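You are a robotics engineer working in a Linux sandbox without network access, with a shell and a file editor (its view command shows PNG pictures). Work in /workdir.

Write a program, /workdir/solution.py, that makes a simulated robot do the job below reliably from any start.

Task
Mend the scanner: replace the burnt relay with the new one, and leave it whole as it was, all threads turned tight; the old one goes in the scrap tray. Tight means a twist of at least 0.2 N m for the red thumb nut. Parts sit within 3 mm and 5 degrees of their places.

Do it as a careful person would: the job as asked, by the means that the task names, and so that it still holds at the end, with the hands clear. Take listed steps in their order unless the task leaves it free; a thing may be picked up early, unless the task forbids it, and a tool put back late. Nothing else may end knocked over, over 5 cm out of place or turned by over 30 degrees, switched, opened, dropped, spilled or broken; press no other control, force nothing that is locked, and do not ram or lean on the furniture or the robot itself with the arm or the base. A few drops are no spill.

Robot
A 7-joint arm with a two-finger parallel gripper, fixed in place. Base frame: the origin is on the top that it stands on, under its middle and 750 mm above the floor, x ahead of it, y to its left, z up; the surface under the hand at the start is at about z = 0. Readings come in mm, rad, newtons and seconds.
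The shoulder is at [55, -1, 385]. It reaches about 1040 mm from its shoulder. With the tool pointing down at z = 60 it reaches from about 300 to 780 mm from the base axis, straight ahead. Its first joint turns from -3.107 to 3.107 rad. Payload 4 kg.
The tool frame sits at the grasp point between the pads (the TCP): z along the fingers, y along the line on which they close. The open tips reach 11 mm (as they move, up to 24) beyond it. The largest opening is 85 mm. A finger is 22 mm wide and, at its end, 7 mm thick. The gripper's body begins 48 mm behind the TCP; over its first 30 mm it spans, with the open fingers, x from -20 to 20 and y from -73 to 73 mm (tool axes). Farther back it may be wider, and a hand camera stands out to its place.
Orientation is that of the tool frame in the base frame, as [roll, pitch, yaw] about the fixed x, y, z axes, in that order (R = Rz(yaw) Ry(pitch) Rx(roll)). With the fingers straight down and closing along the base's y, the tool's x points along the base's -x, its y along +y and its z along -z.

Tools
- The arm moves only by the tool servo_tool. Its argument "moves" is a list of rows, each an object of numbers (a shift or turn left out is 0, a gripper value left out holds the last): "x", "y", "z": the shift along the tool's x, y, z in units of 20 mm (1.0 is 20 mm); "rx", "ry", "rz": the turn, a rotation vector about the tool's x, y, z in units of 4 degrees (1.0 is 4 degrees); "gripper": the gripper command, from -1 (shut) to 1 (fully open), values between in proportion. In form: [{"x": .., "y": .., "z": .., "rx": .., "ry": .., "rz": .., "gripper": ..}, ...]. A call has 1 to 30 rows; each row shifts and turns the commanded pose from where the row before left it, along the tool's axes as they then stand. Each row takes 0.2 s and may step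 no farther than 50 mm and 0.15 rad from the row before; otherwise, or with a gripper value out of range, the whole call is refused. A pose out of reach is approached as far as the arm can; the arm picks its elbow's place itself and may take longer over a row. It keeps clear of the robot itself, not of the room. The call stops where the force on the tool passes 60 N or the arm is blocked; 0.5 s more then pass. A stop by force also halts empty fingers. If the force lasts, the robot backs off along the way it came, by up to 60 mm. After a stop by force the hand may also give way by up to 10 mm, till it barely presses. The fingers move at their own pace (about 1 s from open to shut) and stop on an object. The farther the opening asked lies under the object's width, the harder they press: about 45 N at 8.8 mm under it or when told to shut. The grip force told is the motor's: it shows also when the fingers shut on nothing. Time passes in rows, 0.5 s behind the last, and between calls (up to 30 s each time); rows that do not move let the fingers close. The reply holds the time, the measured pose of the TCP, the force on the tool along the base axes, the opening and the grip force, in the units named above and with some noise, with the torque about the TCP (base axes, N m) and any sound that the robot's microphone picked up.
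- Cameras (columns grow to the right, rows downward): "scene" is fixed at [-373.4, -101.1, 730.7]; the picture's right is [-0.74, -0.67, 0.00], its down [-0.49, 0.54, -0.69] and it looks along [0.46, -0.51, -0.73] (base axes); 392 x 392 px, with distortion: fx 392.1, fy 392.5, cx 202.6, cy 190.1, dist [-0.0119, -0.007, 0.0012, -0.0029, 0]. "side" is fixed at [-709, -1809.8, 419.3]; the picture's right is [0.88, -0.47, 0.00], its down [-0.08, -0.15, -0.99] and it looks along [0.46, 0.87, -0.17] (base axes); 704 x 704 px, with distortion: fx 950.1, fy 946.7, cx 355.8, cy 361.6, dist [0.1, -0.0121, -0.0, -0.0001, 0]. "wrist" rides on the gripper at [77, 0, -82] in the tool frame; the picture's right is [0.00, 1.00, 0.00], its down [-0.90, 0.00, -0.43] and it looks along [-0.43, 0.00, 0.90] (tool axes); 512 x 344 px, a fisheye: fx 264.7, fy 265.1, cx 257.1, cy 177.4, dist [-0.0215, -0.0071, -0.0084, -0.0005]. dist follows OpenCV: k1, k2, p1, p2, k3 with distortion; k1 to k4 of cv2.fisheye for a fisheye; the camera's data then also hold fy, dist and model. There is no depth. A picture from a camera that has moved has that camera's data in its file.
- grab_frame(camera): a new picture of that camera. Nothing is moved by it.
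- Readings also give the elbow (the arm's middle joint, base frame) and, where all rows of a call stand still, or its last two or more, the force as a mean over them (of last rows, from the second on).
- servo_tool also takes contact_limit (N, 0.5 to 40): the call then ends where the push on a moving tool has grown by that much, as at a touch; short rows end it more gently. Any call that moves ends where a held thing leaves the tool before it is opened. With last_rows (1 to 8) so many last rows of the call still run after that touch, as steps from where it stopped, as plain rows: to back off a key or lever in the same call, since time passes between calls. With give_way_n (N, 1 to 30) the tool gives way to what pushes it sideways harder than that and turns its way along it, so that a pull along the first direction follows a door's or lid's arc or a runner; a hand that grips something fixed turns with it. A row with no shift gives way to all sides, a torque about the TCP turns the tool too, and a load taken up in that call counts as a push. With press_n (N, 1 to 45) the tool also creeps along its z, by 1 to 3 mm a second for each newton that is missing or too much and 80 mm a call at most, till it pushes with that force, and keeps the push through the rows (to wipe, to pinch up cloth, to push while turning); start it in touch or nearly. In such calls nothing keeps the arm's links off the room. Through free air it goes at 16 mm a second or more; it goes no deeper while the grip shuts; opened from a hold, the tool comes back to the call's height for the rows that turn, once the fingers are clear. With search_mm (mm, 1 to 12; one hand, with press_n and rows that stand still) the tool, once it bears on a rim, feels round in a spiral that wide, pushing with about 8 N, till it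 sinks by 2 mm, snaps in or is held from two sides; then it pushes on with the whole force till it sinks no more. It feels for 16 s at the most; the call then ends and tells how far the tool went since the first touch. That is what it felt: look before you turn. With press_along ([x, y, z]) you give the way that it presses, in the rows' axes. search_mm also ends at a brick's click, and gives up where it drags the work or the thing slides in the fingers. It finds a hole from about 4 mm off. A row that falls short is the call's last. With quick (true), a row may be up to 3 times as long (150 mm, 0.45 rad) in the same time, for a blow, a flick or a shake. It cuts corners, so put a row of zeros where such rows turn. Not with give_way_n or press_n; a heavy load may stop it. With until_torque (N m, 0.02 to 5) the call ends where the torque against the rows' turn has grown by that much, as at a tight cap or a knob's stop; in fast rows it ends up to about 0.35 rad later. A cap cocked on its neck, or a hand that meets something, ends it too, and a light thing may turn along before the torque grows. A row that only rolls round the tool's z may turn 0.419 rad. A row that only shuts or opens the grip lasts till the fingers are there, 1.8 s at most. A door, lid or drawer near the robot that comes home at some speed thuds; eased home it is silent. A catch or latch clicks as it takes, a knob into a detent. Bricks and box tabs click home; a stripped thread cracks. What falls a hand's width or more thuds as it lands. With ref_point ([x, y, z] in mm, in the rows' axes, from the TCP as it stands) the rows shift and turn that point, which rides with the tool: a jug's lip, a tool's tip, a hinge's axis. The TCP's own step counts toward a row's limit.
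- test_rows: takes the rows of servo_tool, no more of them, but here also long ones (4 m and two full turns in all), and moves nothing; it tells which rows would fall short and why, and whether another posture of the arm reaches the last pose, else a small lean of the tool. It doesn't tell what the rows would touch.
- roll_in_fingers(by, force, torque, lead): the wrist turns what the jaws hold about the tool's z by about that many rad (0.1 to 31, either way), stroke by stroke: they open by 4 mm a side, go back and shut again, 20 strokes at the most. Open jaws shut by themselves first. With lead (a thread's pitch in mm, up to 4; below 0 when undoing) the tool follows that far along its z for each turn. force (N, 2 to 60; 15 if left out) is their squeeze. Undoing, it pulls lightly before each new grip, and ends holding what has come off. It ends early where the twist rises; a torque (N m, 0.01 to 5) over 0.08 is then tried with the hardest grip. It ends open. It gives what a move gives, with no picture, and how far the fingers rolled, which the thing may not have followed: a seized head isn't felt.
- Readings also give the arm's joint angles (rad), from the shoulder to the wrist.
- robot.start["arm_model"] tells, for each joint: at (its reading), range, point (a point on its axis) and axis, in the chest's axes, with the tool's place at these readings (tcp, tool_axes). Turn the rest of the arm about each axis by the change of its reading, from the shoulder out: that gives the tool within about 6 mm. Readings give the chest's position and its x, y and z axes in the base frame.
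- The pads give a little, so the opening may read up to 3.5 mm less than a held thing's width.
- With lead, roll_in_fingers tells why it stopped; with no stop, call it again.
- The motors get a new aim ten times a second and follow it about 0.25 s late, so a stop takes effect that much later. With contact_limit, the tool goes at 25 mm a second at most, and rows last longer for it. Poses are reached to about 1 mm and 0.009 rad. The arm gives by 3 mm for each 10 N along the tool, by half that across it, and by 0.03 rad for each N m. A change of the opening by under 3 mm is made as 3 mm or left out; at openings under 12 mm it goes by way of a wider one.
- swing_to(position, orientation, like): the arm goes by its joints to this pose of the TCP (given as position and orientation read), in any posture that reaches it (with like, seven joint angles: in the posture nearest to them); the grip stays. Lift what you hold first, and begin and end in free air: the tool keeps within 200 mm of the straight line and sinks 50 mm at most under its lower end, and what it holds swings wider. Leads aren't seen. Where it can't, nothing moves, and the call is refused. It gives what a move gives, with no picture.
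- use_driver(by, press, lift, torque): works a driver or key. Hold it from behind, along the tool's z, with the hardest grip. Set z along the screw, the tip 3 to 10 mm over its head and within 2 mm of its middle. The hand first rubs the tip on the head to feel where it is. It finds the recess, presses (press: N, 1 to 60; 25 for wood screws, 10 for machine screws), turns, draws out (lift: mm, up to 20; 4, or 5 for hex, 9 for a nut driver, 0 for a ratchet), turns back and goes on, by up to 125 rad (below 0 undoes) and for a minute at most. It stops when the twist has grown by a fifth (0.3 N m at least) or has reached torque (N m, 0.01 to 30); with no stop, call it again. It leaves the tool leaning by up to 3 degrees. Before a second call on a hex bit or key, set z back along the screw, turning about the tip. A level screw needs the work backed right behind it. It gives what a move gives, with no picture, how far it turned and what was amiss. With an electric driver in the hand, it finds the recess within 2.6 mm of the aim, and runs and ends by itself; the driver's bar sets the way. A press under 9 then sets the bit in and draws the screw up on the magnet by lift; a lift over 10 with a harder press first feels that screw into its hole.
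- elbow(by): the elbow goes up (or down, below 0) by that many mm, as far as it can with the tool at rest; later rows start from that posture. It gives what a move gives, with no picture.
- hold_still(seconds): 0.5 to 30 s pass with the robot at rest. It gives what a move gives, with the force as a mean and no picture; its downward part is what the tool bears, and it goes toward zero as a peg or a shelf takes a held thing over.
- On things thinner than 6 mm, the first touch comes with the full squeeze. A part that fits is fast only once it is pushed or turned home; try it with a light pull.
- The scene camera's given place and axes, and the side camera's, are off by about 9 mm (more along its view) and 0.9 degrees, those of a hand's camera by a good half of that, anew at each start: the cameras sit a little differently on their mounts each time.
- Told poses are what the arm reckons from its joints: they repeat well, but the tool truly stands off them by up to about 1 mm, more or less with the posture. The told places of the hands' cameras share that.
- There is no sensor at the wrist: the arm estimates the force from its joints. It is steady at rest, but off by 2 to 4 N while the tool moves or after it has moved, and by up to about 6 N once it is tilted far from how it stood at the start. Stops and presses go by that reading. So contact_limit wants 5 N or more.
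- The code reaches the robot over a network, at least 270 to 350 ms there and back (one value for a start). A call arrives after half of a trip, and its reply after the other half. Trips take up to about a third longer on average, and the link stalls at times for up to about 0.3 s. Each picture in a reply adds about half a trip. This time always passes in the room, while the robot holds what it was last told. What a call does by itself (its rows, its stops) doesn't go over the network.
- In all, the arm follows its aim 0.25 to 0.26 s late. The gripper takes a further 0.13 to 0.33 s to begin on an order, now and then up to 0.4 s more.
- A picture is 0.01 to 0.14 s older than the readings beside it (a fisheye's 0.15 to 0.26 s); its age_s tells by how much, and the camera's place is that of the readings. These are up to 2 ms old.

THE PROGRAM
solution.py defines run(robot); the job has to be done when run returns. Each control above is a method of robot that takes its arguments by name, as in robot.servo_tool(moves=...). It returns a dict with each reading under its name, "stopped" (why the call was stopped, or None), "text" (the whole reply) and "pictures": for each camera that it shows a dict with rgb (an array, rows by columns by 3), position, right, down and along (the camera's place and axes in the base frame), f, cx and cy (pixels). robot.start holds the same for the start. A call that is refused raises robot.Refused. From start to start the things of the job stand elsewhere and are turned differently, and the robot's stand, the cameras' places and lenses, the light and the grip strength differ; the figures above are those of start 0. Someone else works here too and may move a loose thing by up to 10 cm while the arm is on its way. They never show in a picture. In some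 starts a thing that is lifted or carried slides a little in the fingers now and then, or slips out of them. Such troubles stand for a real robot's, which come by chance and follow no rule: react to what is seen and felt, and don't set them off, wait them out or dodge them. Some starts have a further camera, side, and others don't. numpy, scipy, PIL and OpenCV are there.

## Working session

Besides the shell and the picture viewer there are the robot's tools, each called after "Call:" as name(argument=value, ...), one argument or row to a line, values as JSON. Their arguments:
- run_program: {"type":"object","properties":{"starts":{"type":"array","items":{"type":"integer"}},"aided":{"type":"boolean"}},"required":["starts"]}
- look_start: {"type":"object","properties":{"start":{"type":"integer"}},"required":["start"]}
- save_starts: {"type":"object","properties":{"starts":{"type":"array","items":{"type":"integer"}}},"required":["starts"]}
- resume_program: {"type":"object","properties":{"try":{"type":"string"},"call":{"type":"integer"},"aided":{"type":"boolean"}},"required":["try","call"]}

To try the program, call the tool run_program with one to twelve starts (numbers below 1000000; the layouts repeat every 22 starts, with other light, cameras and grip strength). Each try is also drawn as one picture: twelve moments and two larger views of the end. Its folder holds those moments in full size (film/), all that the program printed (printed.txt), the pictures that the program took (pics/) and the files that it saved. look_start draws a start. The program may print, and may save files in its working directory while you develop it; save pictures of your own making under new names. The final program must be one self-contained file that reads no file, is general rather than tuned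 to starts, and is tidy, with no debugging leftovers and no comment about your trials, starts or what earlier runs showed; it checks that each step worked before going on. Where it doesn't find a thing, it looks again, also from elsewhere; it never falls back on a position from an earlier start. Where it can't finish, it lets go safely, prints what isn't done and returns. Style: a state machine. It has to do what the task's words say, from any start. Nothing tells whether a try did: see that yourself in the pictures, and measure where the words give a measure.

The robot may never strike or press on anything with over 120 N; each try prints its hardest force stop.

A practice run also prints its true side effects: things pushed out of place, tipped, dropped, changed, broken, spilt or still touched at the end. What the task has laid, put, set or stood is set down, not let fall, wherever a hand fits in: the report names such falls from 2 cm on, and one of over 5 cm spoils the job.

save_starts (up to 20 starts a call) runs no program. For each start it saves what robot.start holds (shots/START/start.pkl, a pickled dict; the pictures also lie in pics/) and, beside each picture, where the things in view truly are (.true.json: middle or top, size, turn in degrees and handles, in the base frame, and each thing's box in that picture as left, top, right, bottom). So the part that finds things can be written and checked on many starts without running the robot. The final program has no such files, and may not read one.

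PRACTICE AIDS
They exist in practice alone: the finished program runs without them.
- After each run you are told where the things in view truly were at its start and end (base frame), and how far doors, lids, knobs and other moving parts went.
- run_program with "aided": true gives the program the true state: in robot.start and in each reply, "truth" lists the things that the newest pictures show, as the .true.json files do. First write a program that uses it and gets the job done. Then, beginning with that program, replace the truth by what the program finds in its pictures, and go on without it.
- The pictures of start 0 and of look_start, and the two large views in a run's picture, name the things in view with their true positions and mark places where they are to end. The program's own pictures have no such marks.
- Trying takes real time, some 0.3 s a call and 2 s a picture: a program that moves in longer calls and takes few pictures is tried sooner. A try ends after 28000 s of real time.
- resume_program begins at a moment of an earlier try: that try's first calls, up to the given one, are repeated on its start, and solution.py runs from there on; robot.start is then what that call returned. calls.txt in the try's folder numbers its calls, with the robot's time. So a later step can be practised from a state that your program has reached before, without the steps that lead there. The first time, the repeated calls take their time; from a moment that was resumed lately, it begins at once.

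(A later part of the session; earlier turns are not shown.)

```bash
cd /workdir && cat src/80_job.py
```

```text
# ---------------------------------------------------------------- the job

SURE = 0.55         # share of a shape's borders that a picture has to confirm
THREAD = 6.0        # turns, and mm, from the start of a post's thread to the nut's seat
TIGHT = 0.4         # N m
MOST_STEPS = 220


class Job:
    """A state machine: each state is a method that does one step, checks it and returns the next."""

    def __init__(self, robot):
        self.robot, self.arm = robot, Arm(robot)
        self.stand, self.wall = Thing('stand', STAND, np.eye(4)), Thing('wall', WALL)
        self.scanner, self.leaflet = Thing('scanner', CHASSIS), Thing('leaflet', LEAFLET)
        self.tray, self.holder = Thing('scrap tray', TRAY), Thing('relay holder', HOLDER)
        self.nuts = [Part(f'{name} thumb nut', NUT, flat(x, 0, 0, NUT_SEAT), 26.0, 26.0)
                     for name, x in zip(('first', 'second'), POSTS)]
        self.plates = [Part('shield plate', SHIELD, flat(0, 0, 0, 91), 29.5, 11.5),
                       Part('driver board', DRIVER, flat(0, 0, 0, 71), 28.0, 21.6),
                       Part('hold-down bar', BAR, flat(0, 0, 0, 55), 25.7, 22.0)]
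        self.relays = [Part('relay', BURNT_RELAY, flat(x, 0, 0, SOCKET_FLOOR), 36.0, 27.7, RELAY_RESTS)
                       for x in SOCKETS]
        self.new = Part('new relay', GOOD_RELAY, None, 36.0, 27.7, RELAY_RESTS, LOOSE)
        self.parts = self.plates + self.nuts + self.relays + [self.new]
        self.burnt = self.bench = self.part = None
        self.high_views, self.low_views, self.regrip = [], [], False
        self.tight = set(self.nuts)
        self.troubles = collections.Counter()

    def run(self):
        state, steps = self.find_scanner, 0
        while state:
            steps += 1
            if steps == MOST_STEPS:
                state = self.give_up
            try:
                state = state()
            except (Trouble, ValueError, self.robot.Refused) as trouble:
                state = self.after_trouble(state, trouble)

    # What is known

    def things(self, *without):
        things = [self.stand, self.wall, self.scanner, self.leaflet, self.tray, self.holder]
        things += [part for part in self.parts if part.where != LOST]
        return [thing for thing in things if thing.place is not None and thing not in without]

    def room(self, *without):
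        return Room(self.things(self.arm.load, *without))

    def fitted(self):
        return [part for part in self.parts if part.where == FITTED]

    def opening_up(self):
        return self.burnt is None or self.burnt.where == FITTED

    def to_come_off(self):
        return [part for part in self.plates + self.nuts if part.where == FITTED and self.opening_up()]

    def put_scanner(self, place):
        self.scanner.place = place
        for part in self.fitted():
            part.place = place @ part.seat

    def scanner_shape(self, whole):
        """The scanner as it now is; unless whole, only the edges that have no play count."""
        shape = Shape().add(CHASSIS)
        for part in self.fitted():
            is_relay = part.rests is RELAY_RESTS
            shape.add(part.shape, part.seat, part.shape is GOOD_RELAY or (whole and not is_relay))
        return shape

    def spots_for(self, parts, *without):
        for margin in (16, 9, 4):
            laid = lay_out(self.bench, parts, self.things(self.arm.load, *without), self.scanner.middle, margin)
            if laid is not None:
                return laid
        raise Trouble('no room on the bench')

    # Looking

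    def travel(self, tool, *without):
        self.arm.travel(tool, self.room(*without))

    def look_from(self, point, height, twisted, degrees=0.0):
        """A view from over a point, or from the nearest pose that is clear."""
        room, around = self.room(), azimuth(point)
        for rise, share, out in itertools.product((0, 30, 60, 100, 150), (1, 0.5), (670, 620)):
            spot = ARM_AXIS + unit(around) * np.clip(radius(point), 290, out) + UP * (height + rise)
            tool = pose(spot, down(around + twisted * share, degrees))
            if strain(tool) < 0 and room.clearance([tool], self.arm.balls()) > 15:
                self.arm.travel(tool, room)
                return self.arm.look()
        raise Trouble('no clear place to look from')

    def overview(self, around, attempt):
        """Two views from high up that take in the bench; each attempt is from somewhere else."""
        aside = (0, 1, -1)[attempt % 3]
        return [self.look_from(ARM_AXIS + unit(around + 9 * aside) * out, 335, 30 * aside, 15) for out in (560, 330)]

    def spot(self, thing, views, centre, span, close=False):
        """Look for a thing on the bench in some views; tells whether it was found."""
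        def allowed(place):
            if thing is self.leaflet:
                return apply(inverse(place), self.scanner.middle)[1] < -50
            return -450 < apply(inverse(self.leaflet.place), apply(place, thing.shape.middle))[1] < 0

        views = [view.behind(self.things(thing)) for view in views]
        tilt = 8.0 if close and thing.rests is not UPRIGHT else 0.0
        place, quality = locate(views, thing.shape, thing.rests, centre, span, allowed, tilt / 2, tilt, thing.place)
        if quality < (SURE if close else SURE - 0.1):
            return False
        thing.place = place if thing is self.leaflet else facing_like(place, thing.place)
        return True

    def look_closely(self, thing):
        """Measure a thing near its known place from two sides; tells whether it is there."""
        first = np.copysign(50, twist(self.arm.tool))
        views = [self.look_from(thing.middle, thing.top + 90, twisted) for twisted in (first, -first)]
        if not self.spot(thing, views, thing.middle, 120, close=True):
            return False
        if abs(thing.place[2, 2]) > 0.5:
            return True
        # Only its ends tell which way round a part lies.
        axis = unit(bearing(thing.place[:, 2]))
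        points = [thing.middle + side * axis for side in (-100, 100)]
        across = wrap(bearing(axis) + 90 - azimuth(thing.middle), 180)
        views += [self.look_from(point, thing.top + 70, across) for point in points]
        return self.spot(thing, views, thing.middle, 30, close=True)

    def find(self, thing):
        """Bring a loose thing's place up to date, looking ever more widely."""
        if thing.place is not None and self.look_closely(thing):
            return
        around = azimuth(self.scanner.middle)
        for attempt in range(3):
            if self.spot(thing, self.overview(around, attempt), ARM_AXIS + unit(around) * 500, 400):
                if self.look_closely(thing):
                    return
        raise Trouble(f'the {thing.name} is nowhere to be seen')

    def scanner_views(self):
        """Views of the scanner from above or, with a plate in the way, from beside it."""
        place, middle = self.scanner.place, self.scanner.middle
        along = wrap(bearing(place[:, 0]) - azimuth(middle), 180)
        if self.arm.load in self.plates:
            side = np.sign(apply(inverse(place), self.arm.tool[:3, 3])[1]) * 130 * place[:3, 1]
            points = [middle + side, middle - side]
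            stations = [(point, wrap(bearing(place[:, 0]) - azimuth(point), 180)) for point in points]
        else:
            stations = [(middle, along), (middle, along - np.copysign(90, along))]
        for point, twisted in stations:
            yield self.look_from(point, 170, twisted)

    def measure_scanner(self, count=1):
        """Make sure where the scanner stands, from at least so many views; gives the views."""
        views, before = [], self.scanner.place
        for view in self.scanner_views():
            views.append(view.behind(self.things(self.scanner, *self.fitted())))
            place, quality = fit(views, self.scanner_shape(False), before, [3, 3, 0, 0, 0, 2])
            moved = np.linalg.norm(apply(place, CHASSIS.corners) - apply(before, CHASSIS.corners), axis=1).max()
            if len(views) >= count and quality > SURE and moved < 1.5:
                if not self.arm.load:
                    self.put_scanner(place)
                return views
        if quality < SURE:
            place, quality = locate(views, self.scanner_shape(True), UPRIGHT, before[:3, 3], 160)
            if quality < SURE - 0.1:
                raise Trouble('the scanner is not where it was')
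        self.put_scanner(facing_like(place, before))
        return views

    def height_over_seat(self, part, views):
        """How far a part stands over its seat, by the pictures; None if they don't show it there."""
        views = [view.behind([other for other in self.fitted() if other is not part]) for view in views]
        slack = 0.0 if part in self.nuts else 0.5
        fits = [fit(views, part.shape, shifted(self.scanner.place @ part.seat, UP * rise), [slack, slack, 3, 0, 0, slack])
                for rise in (0, 3, 6)]
        place, quality = max(fits, key=lambda found: found[1])
        return place[2, 3] - part.seat[2, 3] if quality > SURE - 0.1 else None

    def measure_in_hand(self):
        """See how the held part sits in the fingers now; tells whether the picture shows it."""
        arm, part = self.arm, self.arm.load
        view, tool, spin = arm.look(), arm.tool, 0 if part in self.nuts else 0.5
        place, quality = fit([view], part.shape, part.place, [1, 0.5, 0, 0.3, 0.5, spin], tool[:3, :3])
        if quality < SURE + 0.1 or np.linalg.norm(apply(place, part.shape.middle) - part.middle) > 1.5:
            starts = (tool @ pose((slide, 0, sink), turn([0, np.radians(tip), 0])) @ part.in_hand
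                      for slide, sink, tip in itertools.product(range(-16, 17, 4), (-4, 0, 4, 8), (-14, -7, 0, 7, 14)))
            slid, better = max((fit([view], part.shape, start, [4, 0.5, 3, 0.5, 5, spin], tool[:3, :3])
                                for start in starts), key=lambda found: found[1])
            if better > max(quality + 0.03, SURE + 0.05):
                place, quality = slid, better
        if quality > SURE - 0.15:
            part.in_hand, part.place = inverse(tool) @ place, place
        return quality > SURE - 0.15

    def make_sure_of(self, thing):
        """One more look from where the hand is: the thing must not have been moved meanwhile."""
        fitted = self.fitted() if thing is self.scanner else []
        shape = self.scanner_shape(True) if fitted else thing.shape
        view = self.arm.look().behind(self.things(thing, *fitted))
        place, quality = fit([view], shape, thing.place, [2, 2, 0, 0, 0, 1])
        if quality < SURE - 0.2 or apart(place, thing.place) > 4:
            raise Trouble(f'the {thing.name} is no longer where it was')

    # Handling

    def tool_for(self, place):
        return off_the_base(place @ inverse(self.arm.load.in_hand), self.arm.load.height)

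    def reach_for(self, part, tool, width):
        """Bring the open fingers down round a part, feeling the way."""
        arm = self.arm
        self.travel(shifted(tool, UP * 50))
        arm.open(width + SLACK)
        self.make_sure_of(self.scanner if part.where == FITTED else part)
        if arm.lower(shifted(tool, UP * 4)) > 3:
            raise Trouble(f'the fingers did not get down round the {part.name}')
        arm.steer(tool, 0.7)

    def set_down(self, place):
        """Carry the held part to a pose and lower it; tells whether it is borne at that height."""
        arm = self.arm
        self.travel(shifted(self.tool_for(place), UP * 45))
        doubt = 4 if arm.load is not self.burnt and self.measure_in_hand() else 9
        return -doubt - 3 < arm.lower(self.tool_for(place), 5, beyond=doubt + 5) < doubt

    def let_go(self, where):
        part = self.arm.load
        self.arm.open(self.arm.pinch + SLACK + 1)
        part.where = where

    def leave_on_bench(self, place):
        part = self.arm.load
        if not self.set_down(place):
            self.bench.rule_out(Thing(part.name, part.shape, place))
            raise Trouble(f'the {part.name} is not borne at the height of the bench')
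        self.let_go(LOOSE)
        part.place = at_height(part.place, place[2, 3])
        part.place[:3, :3] = place[:3, :3]
        self.arm.follow(line(self.arm.tool, shifted(self.arm.tool, UP * 45), 20))

    def stroke_range(self, nut):
        """The wrist's twists between which the hand and the arm are clear over a nut."""
        room = self.room(self.scanner, *self.fitted())
        runs = itertools.groupby(range(-130, 131, 10),
                                 lambda twisted: room.admits(self.over_nut(nut, twisted, 0), nut.width + SLACK, 10))
        twists = max((list(run) for clear, run in runs if clear), key=len, default=[])
        spare = sum(self.troubles[state, nut] for state in ('unscrew', 'screw_down'))
        twists = twists[spare:len(twists) - spare]
        while len(twists) > 3:
            low, high = twists[0], twists[-1]
            stroke = [self.over_nut(nut, twisted, 0) for twisted in ((low + high) / 2, low, (low + high) / 2, high)]
            if self.arm.can_follow([self.arm.tool] + stroke):
                return low, high
            twists = twists[1:-1]
        raise Trouble(f'no room to turn the {nut.name}')

    def over_nut(self, nut, twisted, rise):
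        seat = (self.scanner.place @ nut.seat)[:3, 3]
        return off_the_base(from_polar(azimuth(seat), radius(seat), seat[2] + nut.height + rise, twisted), 15)

    def stroke(self, nut, degrees, rise, **options):
        """Pinch a nut and turn it; tells whether the turn was stopped."""
        stopped = self.arm.run([grip_row(nut.width - 10)] + self.arm.roll(degrees, rise), **options)
        if abs(self.arm.opening - nut.width) > 4:
            raise Trouble(f'the fingers missed the {nut.name}')
        return stopped

    def turn_back(self, nut, twisted, rise):
        arm = self.arm
        arm.run([grip_row(nut.width + SLACK)] + arm.roll(twisted - twist(arm.tool)))
        arm.steer(self.over_nut(nut, twisted, rise), 0.7)

    # States

    def find_scanner(self):
        """Find the scanner, first in the fixed cameras, and learn on it how the hand's camera sits."""
        arm, shape, attempt = self.arm, self.scanner_shape(True), self.troubles['find_scanner', None]
        cameras = sorted(self.robot.start['pictures'], key=lambda camera: camera != 'scene')
        camera = cameras[attempt % len(cameras)]
        picture = self.robot.grab_frame(camera=camera)['pictures'][camera]
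        hint, quality = locate([arm.view(picture) if camera == 'wrist' else View(picture)], shape, UPRIGHT,
                               ARM_AXIS, 600, lambda place: 200 < radius(place[:3, 3]) < 750)
        if quality < 0.3:
            raise Trouble(f'the {camera} camera does not show the scanner')
        self.high_views = self.overview(azimuth(hint[:3, 3]), attempt)
        levels = [flat(0, 0, 0, z) for z in (-14, 0, 14)]
< truncated lines 291-314 >
...eaflet.place
        for thing in (self.tray, self.holder, self.new):
            self.spot(thing, views, middle, 400)
        edge = front_edge(views, self.leaflet.place, self.things(self.stand, self.wall))
        self.bench = Bench(views + self.low_views, self.leaflet.place, edge, self.things())
        self.part = self.new
        return self.stand_relay

    def choose(self):
        """Pick the next step from where the parts are."""
        if self.bench is None:
            return self.find_scanner if self.scanner.place is None or not self.arm.mount.any() else self.survey
        if self.arm.load:
            self.part = self.arm.load
            if self.part is self.burnt:
                return self.scrap
            return self.park if self.opening_up() else self.mount
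        for self.part in self.parts:
            if self.part.where == LOST:
                return self.search
        if self.opening_up():
            self.part = self.new
            if self.new.place is None or self.new.place[2, 2] < 0.95:
                return self.stand_relay
            for self.part in self.nuts + self.plates:
                if self.part.where == FITTED:
                    return self.unscrew if self.part in self.nuts else self.lift_off
            self.part = self.burnt
            return self.lift_off if self.burnt else self.tell_burnt
        for self.part in [self.burnt, self.new] + self.plates[::-1] + self.nuts:
            if self.part.where == LOOSE:
                return self.fetch
            if self.part in self.nuts and self.part not in self.tight:
                return self.screw_down
        self.part = None
        return self.inspect

    def stand_relay(self):
        """Get the new relay on its plug, where the hand can take it from straight above."""
        arm, relay = self.arm, self.new
        self.find(relay)
        room = self.room(relay)
        if relay.place[2, 2] > 0.95 and any(room.admits(relay.place @ grasp, relay.width + SLACK)
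                                            for grasp in upright_grasps(relay)):
            return self.choose
        reserved = self.spots_for(self.to_come_off(), relay)
        for tool, width, goal in itertools.islice(relay_moves(self.bench, relay, self.things(relay), reserved), 40):
            put, balls = goal @ inverse(relay.place) @ tool, hand_balls(width + SLACK)
            ways = [arm.route(arm.tool, shifted(tool, UP * 50), room, balls), [tool],
                    arm.route(shifted(tool, UP * 45), shifted(put, UP * 45), room, balls), [put]]
            if None not in ways and arm.can_follow(sum(ways, [])):
                break
        else:
            raise Trouble('no way to stand the new relay up')
        self.reach_for(relay, tool, width)
        arm.take(relay, width)
        arm.draw_up(arm.height + 20, 15)
        self.leave_on_bench(goal)
        return self.stand_relay

    def unscrew(self):
        """Turn a nut until a light pull lifts it off its post."""
        arm, nut = self.arm, self.part
        self.measure_scanner()
        low, high = self.stroke_range(nut)
        self.reach_for(nut, self.over_nut(nut, (low + high) / 2, 0), nut.width)
        self.tight.discard(nut)
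        turns, step = 0.0, (high - low) / 360
        while turns < 2 * THREAD:
            self.turn_back(nut, low, min(turns, THREAD))
            if self.stroke(nut, high - low, min(step, max(THREAD - turns, 0))):
                raise Trouble(f'the {nut.name} will not turn')
            turns += step
            if turns > THREAD - 0.5 and arm.draw_up(NUT_SEAT + THREAD + nut.height + 5, 8, step=1.5):
                nut.place = arm.tool @ inverse(upright_grasps(nut)[0])
                arm.take(nut, nut.width)
                arm.draw_up(arm.height + 15, 10)
                return self.choose
        raise Trouble(f'the {nut.name} does not come off')

    def lift_off(self):
        """Lift a plate off the posts, or the burnt relay out of its socket."""
        arm, part = self.arm, self.part
        self.measure_scanner()
        room = self.room(self.scanner, *self.fitted())
        tools = [part.place @ grasp for grasp in upright_grasps(part)]
        tool = min(tools, key=lambda tool: abs(twist(tool)) + 360 * (not room.admits(tool, part.width + SLACK)))
        self.reach_for(part, tool, part.width)
        arm.take(part, part.width)
        clear = part.height + 8 + (POST_TOP if part in self.plates else self.relays[0].seat[2, 3] + 31)
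        if not arm.draw_up(clear, 15 if part in self.plates else 25):
            arm.lower(tool)
            self.let_go(FITTED)
            raise Trouble(f'the {part.name} is stuck')
        return self.choose

    def tell_burnt(self):
        """The burnt relay is the one that is not blue."""
        views = self.measure_scanner(2)
        rim = np.column_stack([rectangle(12.5, 22), np.full(4, 31)])
        blues = []
        for relay in self.relays:
            points = apply(relay.place, rim)
            colours = [view.colours(view.project(points)[None])[0][view.shows(points)] for view in views]
            blues.append(np.median(np.vstack(colours) @ BLUE))
        if min(blues) > 0.4 * sorted(blues)[1]:
            raise Trouble('no relay looks burnt')
        self.burnt = self.relays[int(np.argmin(blues))]
        self.burnt.name, self.new.seat = 'burnt relay', self.burnt.seat
        for relay in self.relays:
            relay.shape = BURNT_RELAY if relay is self.burnt else GOOD_RELAY
        return self.choose

    def park(self):
        """Lay the held part on the bench, leaving room for the plates that are still to come off."""
        part = self.arm.load
        parts = [other for other in self.parts if other is part or other in self.to_come_off()]
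        self.leave_on_bench(self.spots_for(parts)[parts.index(part)].place)
        return self.choose

    def scrap(self):
        """Set the burnt relay down in the scrap tray."""
        arm, relay, tray = self.arm, self.burnt, self.tray
        self.find(tray)
        around, out = azimuth(tray.middle), radius(tray.middle)
        for degrees, nearer in itertools.product((0, 15, 30), (0, 12, 24)):
            place = pose(axes=down(around, degrees)) @ relay.in_hand
            place = shifted(place, ARM_AXIS + unit(around) * (out - nearer) - apply(place, relay.shape.middle))
            place = shifted(place, UP * (4 - apply(place, relay.shape.corners)[:, 2].min()))
            if self.room(tray).admits(self.tool_for(place), relay.width + SLACK):
                break
        else:
            raise Trouble('the scrap tray is out of reach')
        if not self.set_down(place):
            raise Trouble("the burnt relay is not borne at the height of the tray's floor")
        self.make_sure_of(tray)
        self.let_go(SCRAPPED)
        arm.follow(line(arm.tool, shifted(arm.tool, UP * 45), 20))
        return self.choose

    def fetch(self):
        """Pick a part up from the bench."""
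        arm, part = self.arm, self.part
        self.find(part)
        room = self.room(part)
        if part.place[2, 2] > 0.95:
            grasps = [(part.place @ grasp, part.width) for grasp in upright_grasps(part)]
        else:
            grasps = list(relay_grasps(part.place)) if part is self.burnt else []
        grasps = [(tool, width) for tool, width in grasps if room.admits(tool, width + SLACK)]
        if not grasps and part is self.new:
            return self.stand_relay
        if not grasps:
            raise Trouble(f'the hand cannot get at the {part.name}')

        def awkwardness(grasp):
            seated = self.scanner.place @ part.seat @ inverse(part.place) @ grasp[0]
            return 5 * lean(grasp[0]) + abs(twist(grasp[0])) + (2 * abs(twist(seated)) if part in self.plates else 0)

        tool, width = min(grasps, key=awkwardness)
        self.reach_for(part, tool, width)
        arm.take(part, width)
        arm.draw_up(arm.height + 10, 15)
        return self.choose

    def mount(self):
        """Put the held part over the posts, or into the socket, and lower it to its seat."""
        arm, part = self.arm, self.arm.load
        is_nut, is_relay = part in self.nuts, part is self.new
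        self.measure_scanner()
        room = self.room(self.scanner, *self.fitted())

        def awkwardness(spin):
            tool = self.tool_for(self.scanner.place @ part.seat @ flat(0, 0, spin))
            kept = 0 if is_nut or is_relay or spin == 0 else 180
            return abs(twist(tool)) + kept + 720 * (not room.admits(tool, part.width + SLACK))

        spin = min(range(0, 360, 30 if is_nut else 180), key=awkwardness)
        seat = self.scanner.place @ part.seat @ flat(0, 0, spin, THREAD if is_nut else 0)
        entry = SOCKET_RIM if is_relay else POST_TOP
        self.travel(self.tool_for(at_height(seat, entry + (35 if is_relay else 20))))
        if not self.measure_in_hand():
            raise Trouble(f'the {part.name} sits oddly in the fingers')
        if arm.lower(self.tool_for(at_height(seat, entry + 8))) > 3:
            raise Trouble(f'the {part.name} met something on its way down')
        arm.steer(self.tool_for(at_height(seat, entry + 5)), 0.6)
        arm.steer(self.tool_for(at_height(seat, entry + 2.5)), 0.3)
        left = arm.lower(self.tool_for(at_height(seat, entry - 5)), step=2.5)
        if is_relay or left > 3:
            arm.wiggle_in(25 if is_relay else 7, 4 if is_relay else 3)
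        if not is_relay:
            arm.lower(at_height(arm.tool, self.tool_for(seat)[2, 3]), beyond=4)
        self.measure_in_hand()
        if abs(part.place[2, 3] - seat[2, 3]) > 2.5 or apart(part.place, seat) > 2.5:
            raise Trouble(f'the {part.name} did not go down to its seat')
        self.let_go(FITTED)
        self.put_scanner(self.scanner.place)
        return self.screw_down if is_nut else self.check_seat

    def check_seat(self):
        """See that the part just put in sits at its height."""
        part = self.part
        self.arm.follow(line(self.arm.tool, shifted(self.arm.tool, UP * 30), 15))
        over = self.height_over_seat(part, self.measure_scanner(2))
        if over is None or over > 2:
            part.where = LOST
            raise Trouble(f'the {part.name} is not seen on its seat')
        return self.choose

    def screw_down(self):
        """Run a nut down its thread and tighten it."""
        arm, nut = self.arm, self.part
        at_hand = apart(arm.tool, nut.place) < 5 and arm.height < NUT_SEAT + THREAD + nut.height + 5
        if not at_hand:
            self.measure_scanner()
        low, high = self.stroke_range(nut)
        if not at_hand:
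            self.reach_for(nut, self.over_nut(nut, (low + high) / 2, 2.5), nut.width)
        turns, step, tight = 0.0, (high - low) / 360, False
        while turns < THREAD + 4 and not tight:
            self.turn_back(nut, high, 2.5)
            turns += step
            if self.stroke(nut, low - high, -step - 0.5, until_torque=0.3) or turns > THREAD + 2:
                self.turn_back(nut, (low + high) / 2, 1.5)
                tight = arm.twist_tight(TIGHT)
        arm.open(nut.width + SLACK)
        arm.follow(line(arm.tool, shifted(arm.tool, UP * 30), 15))
        over = self.height_over_seat(nut, self.measure_scanner(2))
        if over is None:
            nut.where = LOST
            raise Trouble(f'the {nut.name} is not seen on its post')
        if tight and over > 4.5:
            return self.unscrew
        if not tight or over > 1:
            raise Trouble(f'the {nut.name} is not tight yet')
        self.tight.add(nut)
        return self.choose

    def search(self):
        """Find a part that got away: it is on its seat or somewhere on the bench."""
        part = self.part
        if part.seat is not None and apart(part.place, self.scanner.place @ part.seat) < 15:
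            over = self.height_over_seat(part, self.measure_scanner(2))
            if over is not None:
                part.where = FITTED
                self.put_scanner(self.scanner.place)
                return self.choose
        part.place = at_height(part.place, 0)
        self.find(part)
        part.where = LOOSE
        return self.choose

    def inspect(self):
        """Take a last look at the closed scanner and leave the hand clear above it."""
        views = self.measure_scanner(2)
        for self.part in self.nuts:
            over = self.height_over_seat(self.part, views)
            if over is None or over > 1.5:
                self.tight.discard(self.part)
                raise Trouble(f'the {self.part.name} is not down on the shield plate')
        self.travel(at_height(self.arm.tool, 250))
        print('Done: the new relay is in, the scanner is closed and the burnt relay is in the scrap tray.')
        return None

    def after_trouble(self, state, trouble):
        print(f'{state.__name__}: {trouble}')
        if state in (self.give_up, self.withdraw):
            return self.withdraw if state == self.give_up else self.report
        key = state.__name__, self.part
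        self.troubles[key] += 1
        self.regrip = state == self.mount and self.troubles[key] % 2 == 0
        return self.give_up if self.troubles[key] > 5 or self.troubles.total() > 30 else self.back_off

    def back_off(self):
        """Get clear of whatever went wrong, then go on from what is known."""
        arm = self.arm
        if not arm.load and self.part and arm.opening < self.part.width + SLACK - 3:
            arm.open(self.part.width + SLACK)
        over_scanner = self.scanner.place is not None and apart(arm.tool, self.scanner.place) < 110
        if arm.height < 200:
            arm.draw_up(max(arm.height + 20, 150 * over_scanner), 15)
        return self.park if self.regrip and arm.load else self.choose

    def give_up(self):
        """Lay what is held on a free spot."""
        if self.arm.load:
            self.arm.draw_up(self.arm.height + 40, 15)
            self.park()
        return self.withdraw

    def withdraw(self):
        """Lower whatever is still held until it is borne, let go and lift the hand clear."""
        arm = self.arm
        if arm.load:
            arm.lower(at_height(arm.tool, 10))
            self.let_go(LOOSE)
        arm.open(max(arm.opening, 45))
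        arm.draw_up(max(arm.height, 200), 15)
        return self.report

    def report(self):
        undone = [f'the {part.name} is not in the scanner' for part in [self.new] + self.plates + self.nuts
                  if part.where != FITTED]
        undone += [f'the {nut.name} is not tight' for nut in self.nuts if nut.where == FITTED and nut not in self.tight]
        if self.burnt is None or self.burnt.where != SCRAPPED:
            undone.append('the burnt relay is not in the scrap tray')
        print('Not finished: ' + '; '.join(undone or ['the last check failed']) + '.')
        return None


def run(robot):
    Job(robot).run()
```

```bash
cd /workdir && sed -n 280,320p src/80_job.py; cat build.sh dev/ed.py dev/lg.sh dev/trace.py dev/vis.py; ls runs
```

```text
        """Find the scanner, first in the fixed cameras, and learn on it how the hand's camera sits."""
        arm, shape, attempt = self.arm, self.scanner_shape(True), self.troubles['find_scanner', None]
        cameras = sorted(self.robot.start['pictures'], key=lambda camera: camera != 'scene')
        camera = cameras[attempt % len(cameras)]
        picture = self.robot.grab_frame(camera=camera)['pictures'][camera]
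        hint, quality = locate([arm.view(picture) if camera == 'wrist' else View(picture)], shape, UPRIGHT,
                               ARM_AXIS, 600, lambda place: 200 < radius(place[:3, 3]) < 750)
        if quality < 0.3:
            raise Trouble(f'the {camera} camera does not show the scanner')
        self.high_views = self.overview(azimuth(hint[:3, 3]), attempt)
        levels = [flat(0, 0, 0, z) for z in (-14, 0, 14)]
        place, quality = locate(self.high_views[1:], shape, levels, hint[:3, 3], 150, rise=10, hunch=hint)
        if quality < 0.35:
            raise Trouble('the hand camera does not show the scanner')
        # The scanner stands on the bench, so its seeming height is an error of the camera's place.
        mount = np.append(-place[2, 3] * self.high_views[1].told[2, :3], np.zeros(3))
        place = at_height(place, 0)
        self.put_scanner(place)
        self.low_views = [self.look_from(place[:3, 3], 180, twisted) for twisted in (-135, -45, 45, 135)]
        for views in (self.low_views, self.low_views + self.high_views):
            mount, place, quality = fit_mount(views, shape, place, mount)
        if quality < SURE:
            raise Trouble('the views of the scanner disagree')
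        arm.mount = mount
        self.put_scanner(place)
        return self.survey

    def survey(self):
        """Find the other things and map the free bench."""
        around, attempt = azimuth(self.scanner.middle), self.troubles['survey', None]
        views = self.overview(around, attempt) if attempt else self.high_views
        middle = ARM_AXIS + unit(around) * 500
        if not self.spot(self.leaflet, views, self.scanner.middle, 450):
            raise Trouble('the leaflet is not to be seen')
        self.wall.place = self.leaflet.place
        for thing in (self.tray, self.holder, self.new):
            self.spot(thing, views, middle, 400)
        edge = front_edge(views, self.leaflet.place, self.things(self.stand, self.wall))
        self.bench = Bench(views + self.low_views, self.leaflet.place, edge, self.things())
        self.part = self.new
        return self.stand_relay
#!/bin/sh
cd /workdir
if [ "$1" = final ]; then cat src/*.py > solution.py; else cat src/*.py dev/trace.py > solution.py; fi
python -m py_compile solution.py && wc -l solution.py
def sub(path, old, new):
    path = '/workdir/src/' + path; s = open(path).read()
    assert s.count(old) == 1, (path, s.count(old), old[:70])
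    open(path, 'w').write(s.replace(old, new))
def method(path, name, new):
    """replace a def (any indent) up to the next def/class/comment of the same or lower indent"""
    import re
    path = '/workdir/src/' + path; lines = open(path).read().split('\n')
    at = [i for i, l in enumerate(lines) if re.match(rf'\s*def {name}\(', l)]; assert len(at) == 1, (name, at)
    i = at[0]; ind = len(lines[i]) - len(lines[i].lstrip()); j = i + 1
    while j < len(lines) and (not lines[j].strip() or len(lines[j]) - len(lines[j].lstrip()) > ind): j += 1
    while not lines[j - 1].strip(): j -= 1
    lines[i:j] = new.strip('\n').split('\n') if new else []
    open(path, 'w').write('\n'.join(lines))
#!/bin/sh
# lg.sh run [from-regex] [lines]
sed -n "/${2:-.}/,\$p" /workdir/runs/$1/log.txt | grep -v -E 'turn_back|travel<look_from|    pic|steer<reach_for|open<reach|fit shape measure|travel<travel<reach' | sed -e 's/the force on the tool changed by as much as was asked.*/TOUCH/' -e 's/  */ /g' | cut -c1-${4:-190} | head -${3:-60}


# ================= development trace (not part of the final program)
import time as _time, pickle as _pickle, sys as _sys, warnings as _w, traceback as _tb
_w.filterwarnings('ignore', 'Gimbal')
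np.set_printoptions(precision=2, suppress=True, linewidth=200)
_LOG = open('log.txt', 'w', buffering=1); _J = {'pic': 0}
_SKIP = ('time','position','orientation','wrist_force','torque','opening','grip_force','joint angles','elbow','chest','joints allow','mean force','stops so far')
def _vec(T): return None if T is None else np.array([*T[:3,3], *np.degrees(Rotation.from_matrix(T[:3,:3]).as_euler('xyz'))])
def _log(*a): print(*a, file=_LOG)
def _caller(n=2):
    f = _sys._getframe(n); names = []
    while f and len(names) < 4:
        if not f.f_code.co_name.startswith(('<', '_')) and f.f_code.co_name not in ('run', 'follow', 'wrapped', 'travel'): names.append(f.f_code.co_name)
        f = f.f_back
    return '<'.join(names[:3])
_note0 = Arm._note
def _note(self, reply):
    T = pose(reply['position'], Rotation.from_euler('xyz', reply['orientation']).as_matrix()); p = polar(T)
    extra = ' | '.join(l[:170].replace('the force on the tool changed by as much as was asked; the commanded pose now lies on the ','TOUCH ') for l in reply.get('text', '').split('\n') if l and not l.startswith(_SKIP))
    _log(f"  {reply['time']:.0f} {_caller()} {T[:3,3]} tw{p[3]:.0f} ln{lean(T):.1f} F{reply['wrist_force']} Tz{reply['torque'][2]} op{reply['opening']} g{reply['grip_force']} q3={reply['joint angles'][2]} {extra}")
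    _note0(self, reply)
Arm._note = _note
_look0 = Arm.look
def _look(self):
    v = _look0(self); _J['pic'] += 1; v.number = _J['pic']
    _log(f"    pic {_J['pic']} {_caller()} op{self.opening}")
    return v
Arm.look = _look
_fit0, _locate0, _fit_mount0 = fit, locate, fit_mount
def _name(shape): return next((k for k, v in globals().items() if v is shape and k.isupper()), 'shape')
def fit(views, shape, place, play, *a, **k):
    r = _fit0(views, shape, place, play, *a, **k)
    if _sys._getframe(1).f_code.co_name != '<genexpr>': _log(f"    fit {_name(shape)} {_caller()} q{r[1]:.2f} d{_vec(inverse(place) @ r[0])} at {_vec(r[0])}")
    return r
def locate(views, shape, *a, **k):
    r = _locate0(views, shape, *a, **k); _log(f"    locate {_name(shape)} {_caller()} q{r[1]:.2f} at {_vec(r[0])}"); return r
def fit_mount(*a):
    r = _fit_mount0(*a); _log(f"    mount {r[0]} q{r[2]:.2f} at {_vec(r[1])}"); return r
_mih0 = Job.measure_in_hand
def _mih(self):
    part = self.arm.load; before = part.in_hand; ok = _mih0(self)
    q = _fit0([_J['view']], part.shape, part.place, [0]*5+[1e-6])[1]
    _log(f"    in hand {part.name} ok={ok} q{q:.2f} d{(part.in_hand-before)[:3,3]} {np.degrees(turn_vector(part.in_hand[:3,:3]@before[:3,:3].T))} now {part.in_hand[:3,3]} at {_vec(part.place)}")
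    return ok
Job.measure_in_hand = _mih
_view0 = Arm.view
def _view(self, picture):
    _J['view'] = _view0(self, picture); return _J['view']
Arm.view = _view
_choose0 = Job.choose
def choose(self):
    s = _choose0(self); _log(f"== {s.__name__} {self.part and self.part.name}")
    _J.setdefault('states', []).append((_J['pic'], s.__name__, self.arm.mount, [(t.name, t.place, getattr(t, 'where', None)) for t in self.things()]))
    _pickle.dump(_J['states'], open('states.pkl', 'wb'))
    return s
Job.choose = choose
_after0 = Job.after_trouble
def _after(self, state, trouble):
    if isinstance(trouble, ValueError): _tb.print_exception(trouble); _tb.print_exception(trouble, file=_LOG)
    _log(f"!! {state.__name__}: {trouble}"); return _after0(self, state, trouble)
Job.after_trouble = _after

_cf0 = Arm.can_follow
def _cf(self, path):
    r = _cf0(self, path); _log(f"    can_follow {_caller()} {r}"); return r
Arm.can_follow = _cf
import sys,glob,json,os,pickle,re
sys.path.insert(0,'/workdir/dev')
from mont import mont
import cam
for f in sorted(glob.glob('/workdir/src/*.py')): exec(compile(open(f).read(),f,'exec'),globals())
np.set_printoptions(precision=2,suppress=True,linewidth=170)
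_d=pickle.load(open('/workdir/shots/0/start.pkl','rb')); _p=_d['pictures']['wrist']
TOOL_IN_CAM=inverse(pose(_p['position'],np.array([_p[k] for k in ('right','down','along')]).T))@pose(_d['position'],Rotation.from_euler('xyz',_d['orientation']).as_matrix())
def lv(path,opening=85,mount=np.zeros(6)):
    path=path[:-4] if path.endswith('.png') else path
    p=cam.load(path)
    if 'wrist' not in path: v=View(p)
    else: v=View(p,View(p).told@TOOL_IN_CAM,opening,np.array(mount,float))
    v.rgb=p['rgb']; v.path=path; return v
def draw(view,items,k=2,crop=True,reach=2,pad=12):
    im=cv2.resize((255*(view.rgb[:,:,::-1]/255.)**0.8).astype(np.uint8),None,fx=k,fy=k,interpolation=cv2.INTER_CUBIC); al=[]
    for shape,place in items:
        b=Borders(view,shape,place,reach); uv=view.project(apply(place,b.points)); al.append(uv)
        for u,s,o in zip(uv,b.strength,b.offsets):
            col=(0,255,255) if s>.3 and abs(o)<.6 else (255,0,255) if s>.3 else (0,0,255)
            cv2.circle(im,tuple(np.round(((u+.5)*k-.5)*16).astype(int)),16,col,-1,cv2.LINE_AA,4)
    al=np.vstack(al)
    if crop and len(al):
        lo=np.maximum(al.min(0)-pad,0).astype(int)*k; hi=(al.max(0)+pad).astype(int)*k; im=im[lo[1]:hi[1],lo[0]:hi[0]]
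    return im
def wr(run): return sorted(glob.glob(f'/workdir/runs/{run}/pics/*wrist.png'))
def vec(T): return np.array([*T[:3,3],*np.degrees(Rotation.from_matrix(T[:3,:3]).as_euler('xyz'))])
def truth(n,name):
    d=json.load(open(f'/workdir/shots/{n}/pics/000_scene.true.json')); d=d if isinstance(d,list) else d['things']
    return [t for t in d if name in t['name']]
003_start13
004_start2
005_start2
006_start2
007_start2
008_start2
009_start2
010_start2
011_start2
012_start2
013_start0
013_start1
013_start11
013_start15
013_start16
013_start21
013_start3
013_start4
013_start5
013_start6
013_start8
013_start9
014_start0
014_start1
014_start13
014_start3
014_start5
014_start9
015_start1
016_start1
016_start10
016_start11
016_start12
016_start2
016_start3
016_start4
016_start5
016_start6
016_start7
016_start8
016_start9
017_start11
```

```bash
cd /workdir && ls runs/016_start2 runs/016_start2/film; cat runs/016_start2/printed.txt; grep -n -E '^(==|!!)' runs/016_start2/log.txt; grep -n -B6 -A6 "left the tool" runs/016_start2/log.txt | cut -c1-260
```

```text
runs/016_start2:
calls.txt
film
film.png
log.txt
pics
printed.txt
solution.py
states.pkl

runs/016_start2/film:
00_0s.png
01_47s.png
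02_75s.png
03_117s.png
04_162s.png
05_237s.png
06_298s.png
07_419s.png
08_522s.png
09_719s.png
10_842s.png
11_976s.png
park: the second thumb nut slipped out of the fingers
fetch: the fingers shut to 0 mm on the new relay
check_seat: the new relay is not seen on its seat
mount: the hold-down bar did not go down to its seat
mount: the hold-down bar did not go down to its seat
mount: the hold-down bar did not go down to its seat
mount: the hold-down bar did not go down to its seat
mount: the hold-down bar slipped out of the fingers
fetch: the hand cannot get at the hold-down bar
fetch: the hand cannot get at the hold-down bar
fetch: the hand cannot get at the hold-down bar
fetch: the hand cannot get at the hold-down bar
fetch: the hand cannot get at the hold-down bar
fetch: the hand cannot get at the hold-down bar
Not finished: the shield plate is not in the scanner; the driver board is not in the scanner; the hold-down bar is not in the scanner; the first thumb nut is not in the scanner; the second thumb nut is not in the scanner.
53:== unscrew first thumb nut
95:== park first thumb nut
104:== unscrew second thumb nut
149:== park second thumb nut
151:!! park: the second thumb nut slipped out of the fingers
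154:== search second thumb nut
160:== lift_off shield plate
172:== park shield plate
180:== lift_off driver board
192:== park driver board
200:== lift_off hold-down bar
211:== park hold-down bar
220:== tell_burnt None
227:== lift_off burnt relay
239:== scrap burnt relay
251:== fetch new relay
266:!! fetch: the fingers shut to 0 mm on the new relay
268:== fetch new relay
309:== fetch new relay
322:== mount new relay
358:!! check_seat: the new relay is not seen on its seat
360:== search new relay
370:== fetch hold-down bar
384:== mount hold-down bar
405:!! mount: the hold-down bar did not go down to its seat
407:== mount hold-down bar
427:!! mount: the hold-down bar did not go down to its seat
437:== fetch hold-down bar
450:== mount hold-down bar
472:!! mount: the hold-down bar did not go down to its seat
474:== mount hold-down bar
495:!! mount: the hold-down bar did not go down to its seat
504:== fetch hold-down bar
517:== mount hold-down bar
519:!! mount: the hold-down bar slipped out of the fingers
522:== search hold-down bar
538:== fetch hold-down bar
544:!! fetch: the hand cannot get at the hold-down bar
546:== fetch hold-down bar
552:!! fetch: the hand cannot get at the hold-down bar
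554:== fetch hold-down bar
560:!! fetch: the hand cannot get at the hold-down bar
562:== fetch hold-down bar
568:!! fetch: the hand cannot get at the hold-down bar
570:== fetch hold-down bar
576:!! fetch: the hand cannot get at the hold-down bar
578:== fetch hold-down bar
584:!! fetch: the hand cannot get at the hold-down bar
144-  346 steer<turn_back<unscrew [320.6 245.6 126.5] tw-130 ln0.4 F[-0.2, 1.1, 1.0] Tz0.07 op40.0 g0.0 q3=0.471 
145-  351 stroke<unscrew [321.7 245.7 127.6] tw130 ln0.1 F[1.0, -1.0, 1.9] Tz-0.04 op26.1 g42.1 q3=-0.941 
146-  353 feel<draw_up<unscrew [321.2 245.7 130.9] tw130 ln0.3 F[2.2, -0.3, -0.7] Tz-0.09 op26.1 g42.0 q3=-0.949 
147-  354 take<unscrew [321.2 245.7 131.1] tw130 ln0.3 F[2.2, -0.4, -0.4] Tz-0.1 op26.1 g42.3 q3=-0.949 
148-  356 feel<draw_up<unscrew [321.  246.1 146.7] tw130 ln0.4 F[-0.9, 0.1, 1.0] Tz-0.1 op26.1 g42.2 q3=-0.99 
149-== park second thumb nut
150:  363 set_down<leave_on_bench<park [572.3 288.   71.2] tw1 ln0.3 F[-0.6, 0.1, -1.0] Tz-0.14 op15.9 g0.1 q3=-0.377 stopped in row 28: the held thing left the tool; the commanded pose is now the measured one
151-!! park: the second thumb nut slipped out of the fingers
152-  365 open<back_off [572.2 288.1  71.1] tw1 ln0.3 F[-0.7, 0.0, -0.9] Tz-0.16 op40.0 g0.0 q3=-0.377 
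153-  366 feel<draw_up<back_off [572.1 288.1  91.3] tw1 ln0.3 F[-1.1, -0.1, 0.1] Tz-0.03 op40.0 g0.0 q3=-0.386 
154-== search second thumb nut
155-  370 look_from<look_closely<find [571.5 288.2 106.1] tw50 ln0.2 F[-0.5, 0.2, -0.1] Tz-0.1 op40.0 g0.1 q3=-0.574 
156-    pic 20 look_from<look_closely<find op40.0
--
512-    fit BAR make_sure_of<reach_for<fetch q0.97 d[ 0.23 -1.03  0.    0.    0.   -0.03] at [284.87 159.73   0.     0.     0.   134.9 ]
513-  876 feel<lower<reach_for [284.7 158.6  29.9] tw-80 ln0.1 F[-1.4, 1.0, -0.1] Tz-0.03 op36.8 g0.1 q3=-0.091 
514-  877 steer<reach_for<fetch [284.4 158.3  25.8] tw-81 ln0.1 F[-1.3, -0.3, 0.8] Tz0.0 op36.8 g0.1 q3=-0.096 
515-  878 take<fetch [284.3 158.4  26.2] tw-81 ln0.1 F[-0.8, -0.4, 0.7] Tz0.0 op22.0 g47.8 q3=-0.096 
516-  880 feel<draw_up<fetch [283.5 158.8  35.5] tw-81 ln0.1 F[0.2, -0.2, -1.0] Tz-0.02 op22.0 g48.0 q3=-0.086 
517-== mount hold-down bar
518:  882 look_from<scanner_views<measure_scanner [291.3 162.1 170.5] tw-77 ln0.1 F[-1.3, -0.3, -0.3] Tz-0.03 op0.0 g38.7 q3=0.241 heard: thud | stopped in row 8: the held thing left the tool; the commanded pose is now the measured one
519-!! mount: the hold-down bar slipped out of the fingers
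520-  884 open<back_off [291.3 162.  170.3] tw-77 ln0.2 F[-0.2, 0.2, -0.1] Tz-0.03 op36.0 g0.2 q3=0.243 
521-  886 feel<draw_up<back_off [291.8 162.4 191.1] tw-77 ln0.2 F[-1.3, 0.8, 1.4] Tz-0.02 op36.0 g0.0 q3=0.283 
522-== search hold-down bar
523-  889 look_from<look_closely<find [297.  166.4 105.4] tw-50 ln0.1 F[-0.4, -0.6, 1.2] Tz-0.02 op36.0 g0.0 q3=0.038 
524-    pic 87 look_from<look_closely<find op36.0
```

View /workdir/start0/pics/000_scene.png

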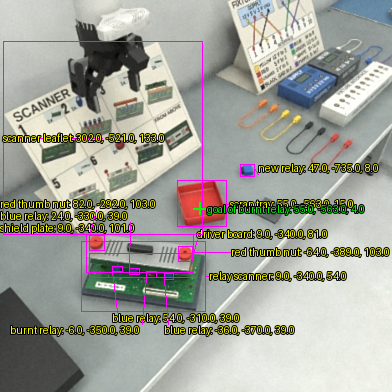

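```bash
cd /workdir && for s in 1 2 3 5 9; do echo "--- $s"; dev/lg.sh 016_start$s '== mount new relay' 22 250 | grep -E 'lower|wiggle|in hand|open<let'; done; cat runs/017_start11/printed.txt | cut -c1-250; sed -n '/^def run/,$p' solution.py | tail -40
```

```text
--- 1
 in hand new relay ok=True q0.69 d[-0.28 -0.71 0. ] [-0.17 0.09 0.09] now [-0.08 -0.42 35.71] at [ 85.06 325.49 66.09 0.26 0.26 -151.59]
 590 feel<lower<mount [ 85.7 325. 74.8] tw-57 ln0.1 F[-1.0, -0.6, 1.1] Tz0.25 op28.1 g48.6 q3=-0.113 
 598 feel<lower<mount [ 85.2 325.1 65.1] tw-57 ln0.6 F[-3.1, 1.7, 2.9] Tz0.14 op28.1 g48.9 q3=-0.105 stopped in row 3: TOUCH row's line, as far along as the tool got
 599 feel<lower<mount [ 85.2 325.1 64.7] tw-57 ln0.4 F[-2.4, 1.9, 2.1] Tz0.05 op28.1 g49.4 q3=-0.101 stopped in row 2: TOUCH row's line, as far along as the tool got
 608 wiggle_in<mount [ 85.1 324.6 58.6] tw-57 ln0.4 F[-2.6, 0.3, 4.0] Tz-0.11 op28.1 g48.6 q3=-0.068 the tool went since the first touch: [0.1, -0.6, -5.8] | heard: snap | stopped in row 3: it sank and bears again, or is held from two sides; the comm
 in hand new relay ok=True q0.74 d[-0.34 0.27 0. ] [0.05 0.19 0.03] now [-0.42 -0.15 35.71] at [ 84.83 324.36 22.89 0.2 0.34 -151.11]
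 610 open<let_go<mount [ 85.1 324.6 58.6] tw-57 ln0.4 F[-2.6, 0.5, 2.6] Tz-0.11 op43.7 g0.1 q3=-0.068 
--- 2
 in hand new relay ok=True q0.72 d[ 0.54 -0.05 -0. ] [-0.01 0. -0.05] now [ 0.22 -0.1 36.35] at [ 409.13 304.86 65.65 -0.08 0.3 -145.84]
 637 feel<lower<mount [408.3 304.3 75.8] tw-7 ln0.1 F[-1.6, 0.2, 0.8] Tz-0.16 op28.1 g48.5 q3=-0.312 
 648 feel<lower<mount [408.9 304.5 68.6] tw-7 ln0.4 F[-1.5, -0.2, 3.1] Tz-0.27 op28.1 g47.8 q3=-0.305 stopped in row 3: TOUCH row's line, as far along as the tool got
 665 wiggle_in<mount [409.5 304.7 66.2] tw-7 ln0.9 F[-7.5, 0.8, 6.0] Tz-0.01 op28.1 g47.8 q3=-0.304 the tool went since the first touch: [0.5, 0.1, -2.5]
 in hand new relay ok=True q0.76 d[-1.25 -0.03 3.95] [ 0.06 3.34 -0.08] now [-1.03 -0.13 40.31] at [ 407.93 304.11 25.91 -0.2 2.56 -145.79]
 670 open<let_go<mount [409.4 304.6 66.1] tw-7 ln0.9 F[-1.1, 0.8, 0.3] Tz0.0 op43.5 g0.0 q3=-0.304 
--- 3
 in hand new relay ok=True q0.82 d[-0.03 0.71 0. ] [ 0.14 -0.25 -0.01] now [ 0.05 -0.5 35.96] at [ 355.49 -138.23 66.34 -0.2 -0.44 -170.93]
 523 feel<lower<mount [ 356.9 -138.9 75. ] tw34 ln0.9 F[-1.0, 0.6, -1.0] Tz-0.08 op28.1 g40.5 q3=-0.154 
 530 feel<lower<mount [ 356.3 -138.9 66.4] tw34 ln0.6 F[1.0, -0.3, 1.9] Tz-0.11 op28.1 g41.3 q3=-0.11 stopped in row 3: TOUCH row's line, as far along as the tool got
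 532 feel<lower<mount [ 356. -139. 66.1] tw34 ln0.8 F[0.5, 0.3, 1.9] Tz-0.11 op28.1 g41.0 q3=-0.115 stopped in row 2: TOUCH row's line, as far along as the tool got
 539 wiggle_in<mount [ 356.2 -138.7 59.8] tw34 ln0.7 F[-0.5, 1.2, 1.1] Tz-0.18 op28.1 g40.5 q3=-0.08 the tool went since the first touch: [0.2, 0.2, -5.6] | heard: snap | stopped in row 3: it sank and bears again, or is held from two sides; the comma
 in hand new relay ok=True q0.74 d[0.45 0.13 0. ] [ 0.02 -0.13 0.05] now [ 0.5 -0.37 35.96] at [ 357. -138.51 23.85 0.18 -0.22 -171.27]
 541 open<let_go<mount [ 356.1 -138.7 59.8] tw34 ln0.6 F[-0.7, 1.5, -0.3] Tz-0.15 op42.8 g0.0 q3=-0.08 
--- 5
 in hand new relay ok=True q0.73 d[-0.79 0.13 -0. ] [ 0.02 -0.22 0.08] now [-0.74 -0.08 36.19] at [378.67 -98.54 65.81 -0.09 0.09 175.23]
 537 feel<lower<mount [381.6 -98.5 75.4] tw12 ln0.5 F[-0.9, 0.2, -1.1] Tz0.15 op28.1 g40.8 q3=-0.185 
 544 feel<lower<mount [381. -98.6 66.3] tw12 ln0.0 F[0.1, 0.8, 0.8] Tz0.02 op28.1 g40.4 q3=-0.155 stopped in row 3: TOUCH row's line, as far along as the tool got
 546 feel<lower<mount [381. -98.6 66.2] tw12 ln0.0 F[0.4, 1.2, 0.9] Tz0.08 op28.1 g40.8 q3=-0.155 stopped in row 2: TOUCH row's line, as far along as the tool got
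 563 wiggle_in<mount [381.8 -97.5 63.8] tw12 ln1.4 F[-5.4, -12.3, 7.7] Tz0.29 op28.1 g40.9 q3=-0.127 the tool went since the first touch: [0.6, 1.1, -2.3]
 in hand new relay ok=True q0.75 d[-0.1 0.25 0. ] [ 0.03 -0.18 0.06] now [-0.84 0.17 36.19] at [380.42 -98.3 27.63 1.09 -0.84 174.94]
--- 9
 in hand new relay ok=True q0.72 d[-0.58 0.16 0. ] [-0.03 0.06 0.03] now [-0.34 -0.13 36.05] at [298.18 365.38 65.85 -0.19 0.35 170.26]
 580 feel<lower<mount [297.3 365.7 74.8] tw-67 ln0.2 F[-0.7, 0.6, -2.6] Tz-0.19 op27.9 g43.8 q3=0.038 
 587 feel<lower<mount [297.1 365.1 66.1] tw-66 ln0.3 F[-1.3, -0.5, 0.3] Tz-0.12 op27.9 g43.7 q3=0.038 stopped in row 4: TOUCH row's line, as far along as the tool got
 588 feel<lower<mount [297.3 365.5 65.8] tw-67 ln0.2 F[-1.8, 0.1, -0.3] Tz0.0 op27.9 g43.6 q3=0.038 stopped in row 2: TOUCH row's line, as far along as the tool got
 598 wiggle_in<mount [296.1 366.5 63.5] tw-67 ln2.6 F[-0.7, 2.4, -0.3] Tz-0.01 op27.9 g43.8 q3=0.099 the tool went since the first touch: [-1.5, 0.9, -2.3] | stopped in row 3: it sank and bears again, or is held from two sides; the commanded pose is 
 in hand new relay ok=True q0.74 d[0.34 0.2 0. ] [0.02 0.03 0.07] now [ 0. 0.07 36.05] at [297.39 365.49 27.48 1.11 2.39 170.19]
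start [587.8 316.8  76.4] 60 30 [0.974, 1.504, 1.147, 0.604, 2.436, -1.604, -2.011] 149.5 []
up [587.8 316.5 298.9] 59 30 [0.871, 1.253, 1.22, 0.309, 2.489, -2.014, -1.981] 152.4 []
{'at': [0.16232, 0.58765, 0.7751, 1.54636, -0.43197, 1.18595, -2.44782], 'range': [[-3.05433, 3.05433], [-2.19911, 2.19911], [-3.05433, 3.05433], [0.03491, 2.53073], [-3.05433, 3.05433], [-2.04204, 2.04204], [-3.05433, 3.05433]], 'point': [[60.0, 0.0
swung [446.  231.8 329.5] 0 0 [0.106, 0.489, -0.654, 1.585, 0.316, 1.178, -0.291] 162.6 []
time: 162.6
position: [446.0, 231.8, 329.5]
orientation: [3.14, 0.002, 0.537]
wrist_force: [-0.1, -0.6, -0.9]
torque: [0.03, 0.27, 0.0]
opening: 42.8
grip_force: 0.0
joint angles: [0.106, 0.489, -0.654, 1.585, 0.316, 1.178, -0.291]
elbow: [254.0, 13.9, 758.0]
chest position: [0.0, 0.1, 384.7]
chest axes: [[1.0, 0.0, 0.0], [0.0, 1.0, 0.0], [0.0, 0.0, 1.0]]
tw [446.3 232.  200.3] 130 0 [-0.094, 0.887, -1.086, 1.765, 0.895, 1.073, 1.496] 168.1 []
elbow [445.5 231.9 200.4] 130 0 [0.3, 0.618, -0.353, 1.782, 0.283, 0.792, 2.016] 170.6 ['out of reach, approached as far as the arm can: row 1']
tw [445.5 231.5 200. ] 0 0 [0.731, 0.588, 0.286, 1.805, -0.227, 0.778, 0.213] 175.2 []
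def run(robot):
    Job(robot).run()

def run(robot):
    np.set_printoptions(precision=2, suppress=True)
    arm = Arm(robot)
    def show(t): print(t, arm.tool[:3,3], round(twist(arm.tool)), round(lean(arm.tool)), arm.reply['joint angles'], arm.reply['time'], [l for l in arm.reply.get('text','').split('\n') if 'reach' in l or 'stopped' in l or 'swing' in l])
    show('start')
    arm.follow(line(arm.tool, at_height(arm.tool, 300), 40)); show('up')
    around = azimuth(arm.tool[:3,3])
    goal = from_polar(around, 450, 330, 0)
    like = [-np.radians(around), 0.4, 0, 1.6, 0, 1.1, 0]
    print(robot.start.get('arm_model'))
    arm._note(robot.swing_to(position=list(goal[:3,3]), orientation=list(Rotation.from_matrix(goal[:3,:3]).as_euler('xyz')), like=like)); show('swung')
    print(arm.reply['text'])
    arm.follow(sweep([polar(arm.tool), polar(from_polar(around, 450, 200, 130))])); show('tw')
    arm._note(robot.elbow(by=300)); show('elbow')
    arm.follow(sweep([polar(arm.tool), polar(from_polar(around, 450, 200, 0))])); show('tw')
```

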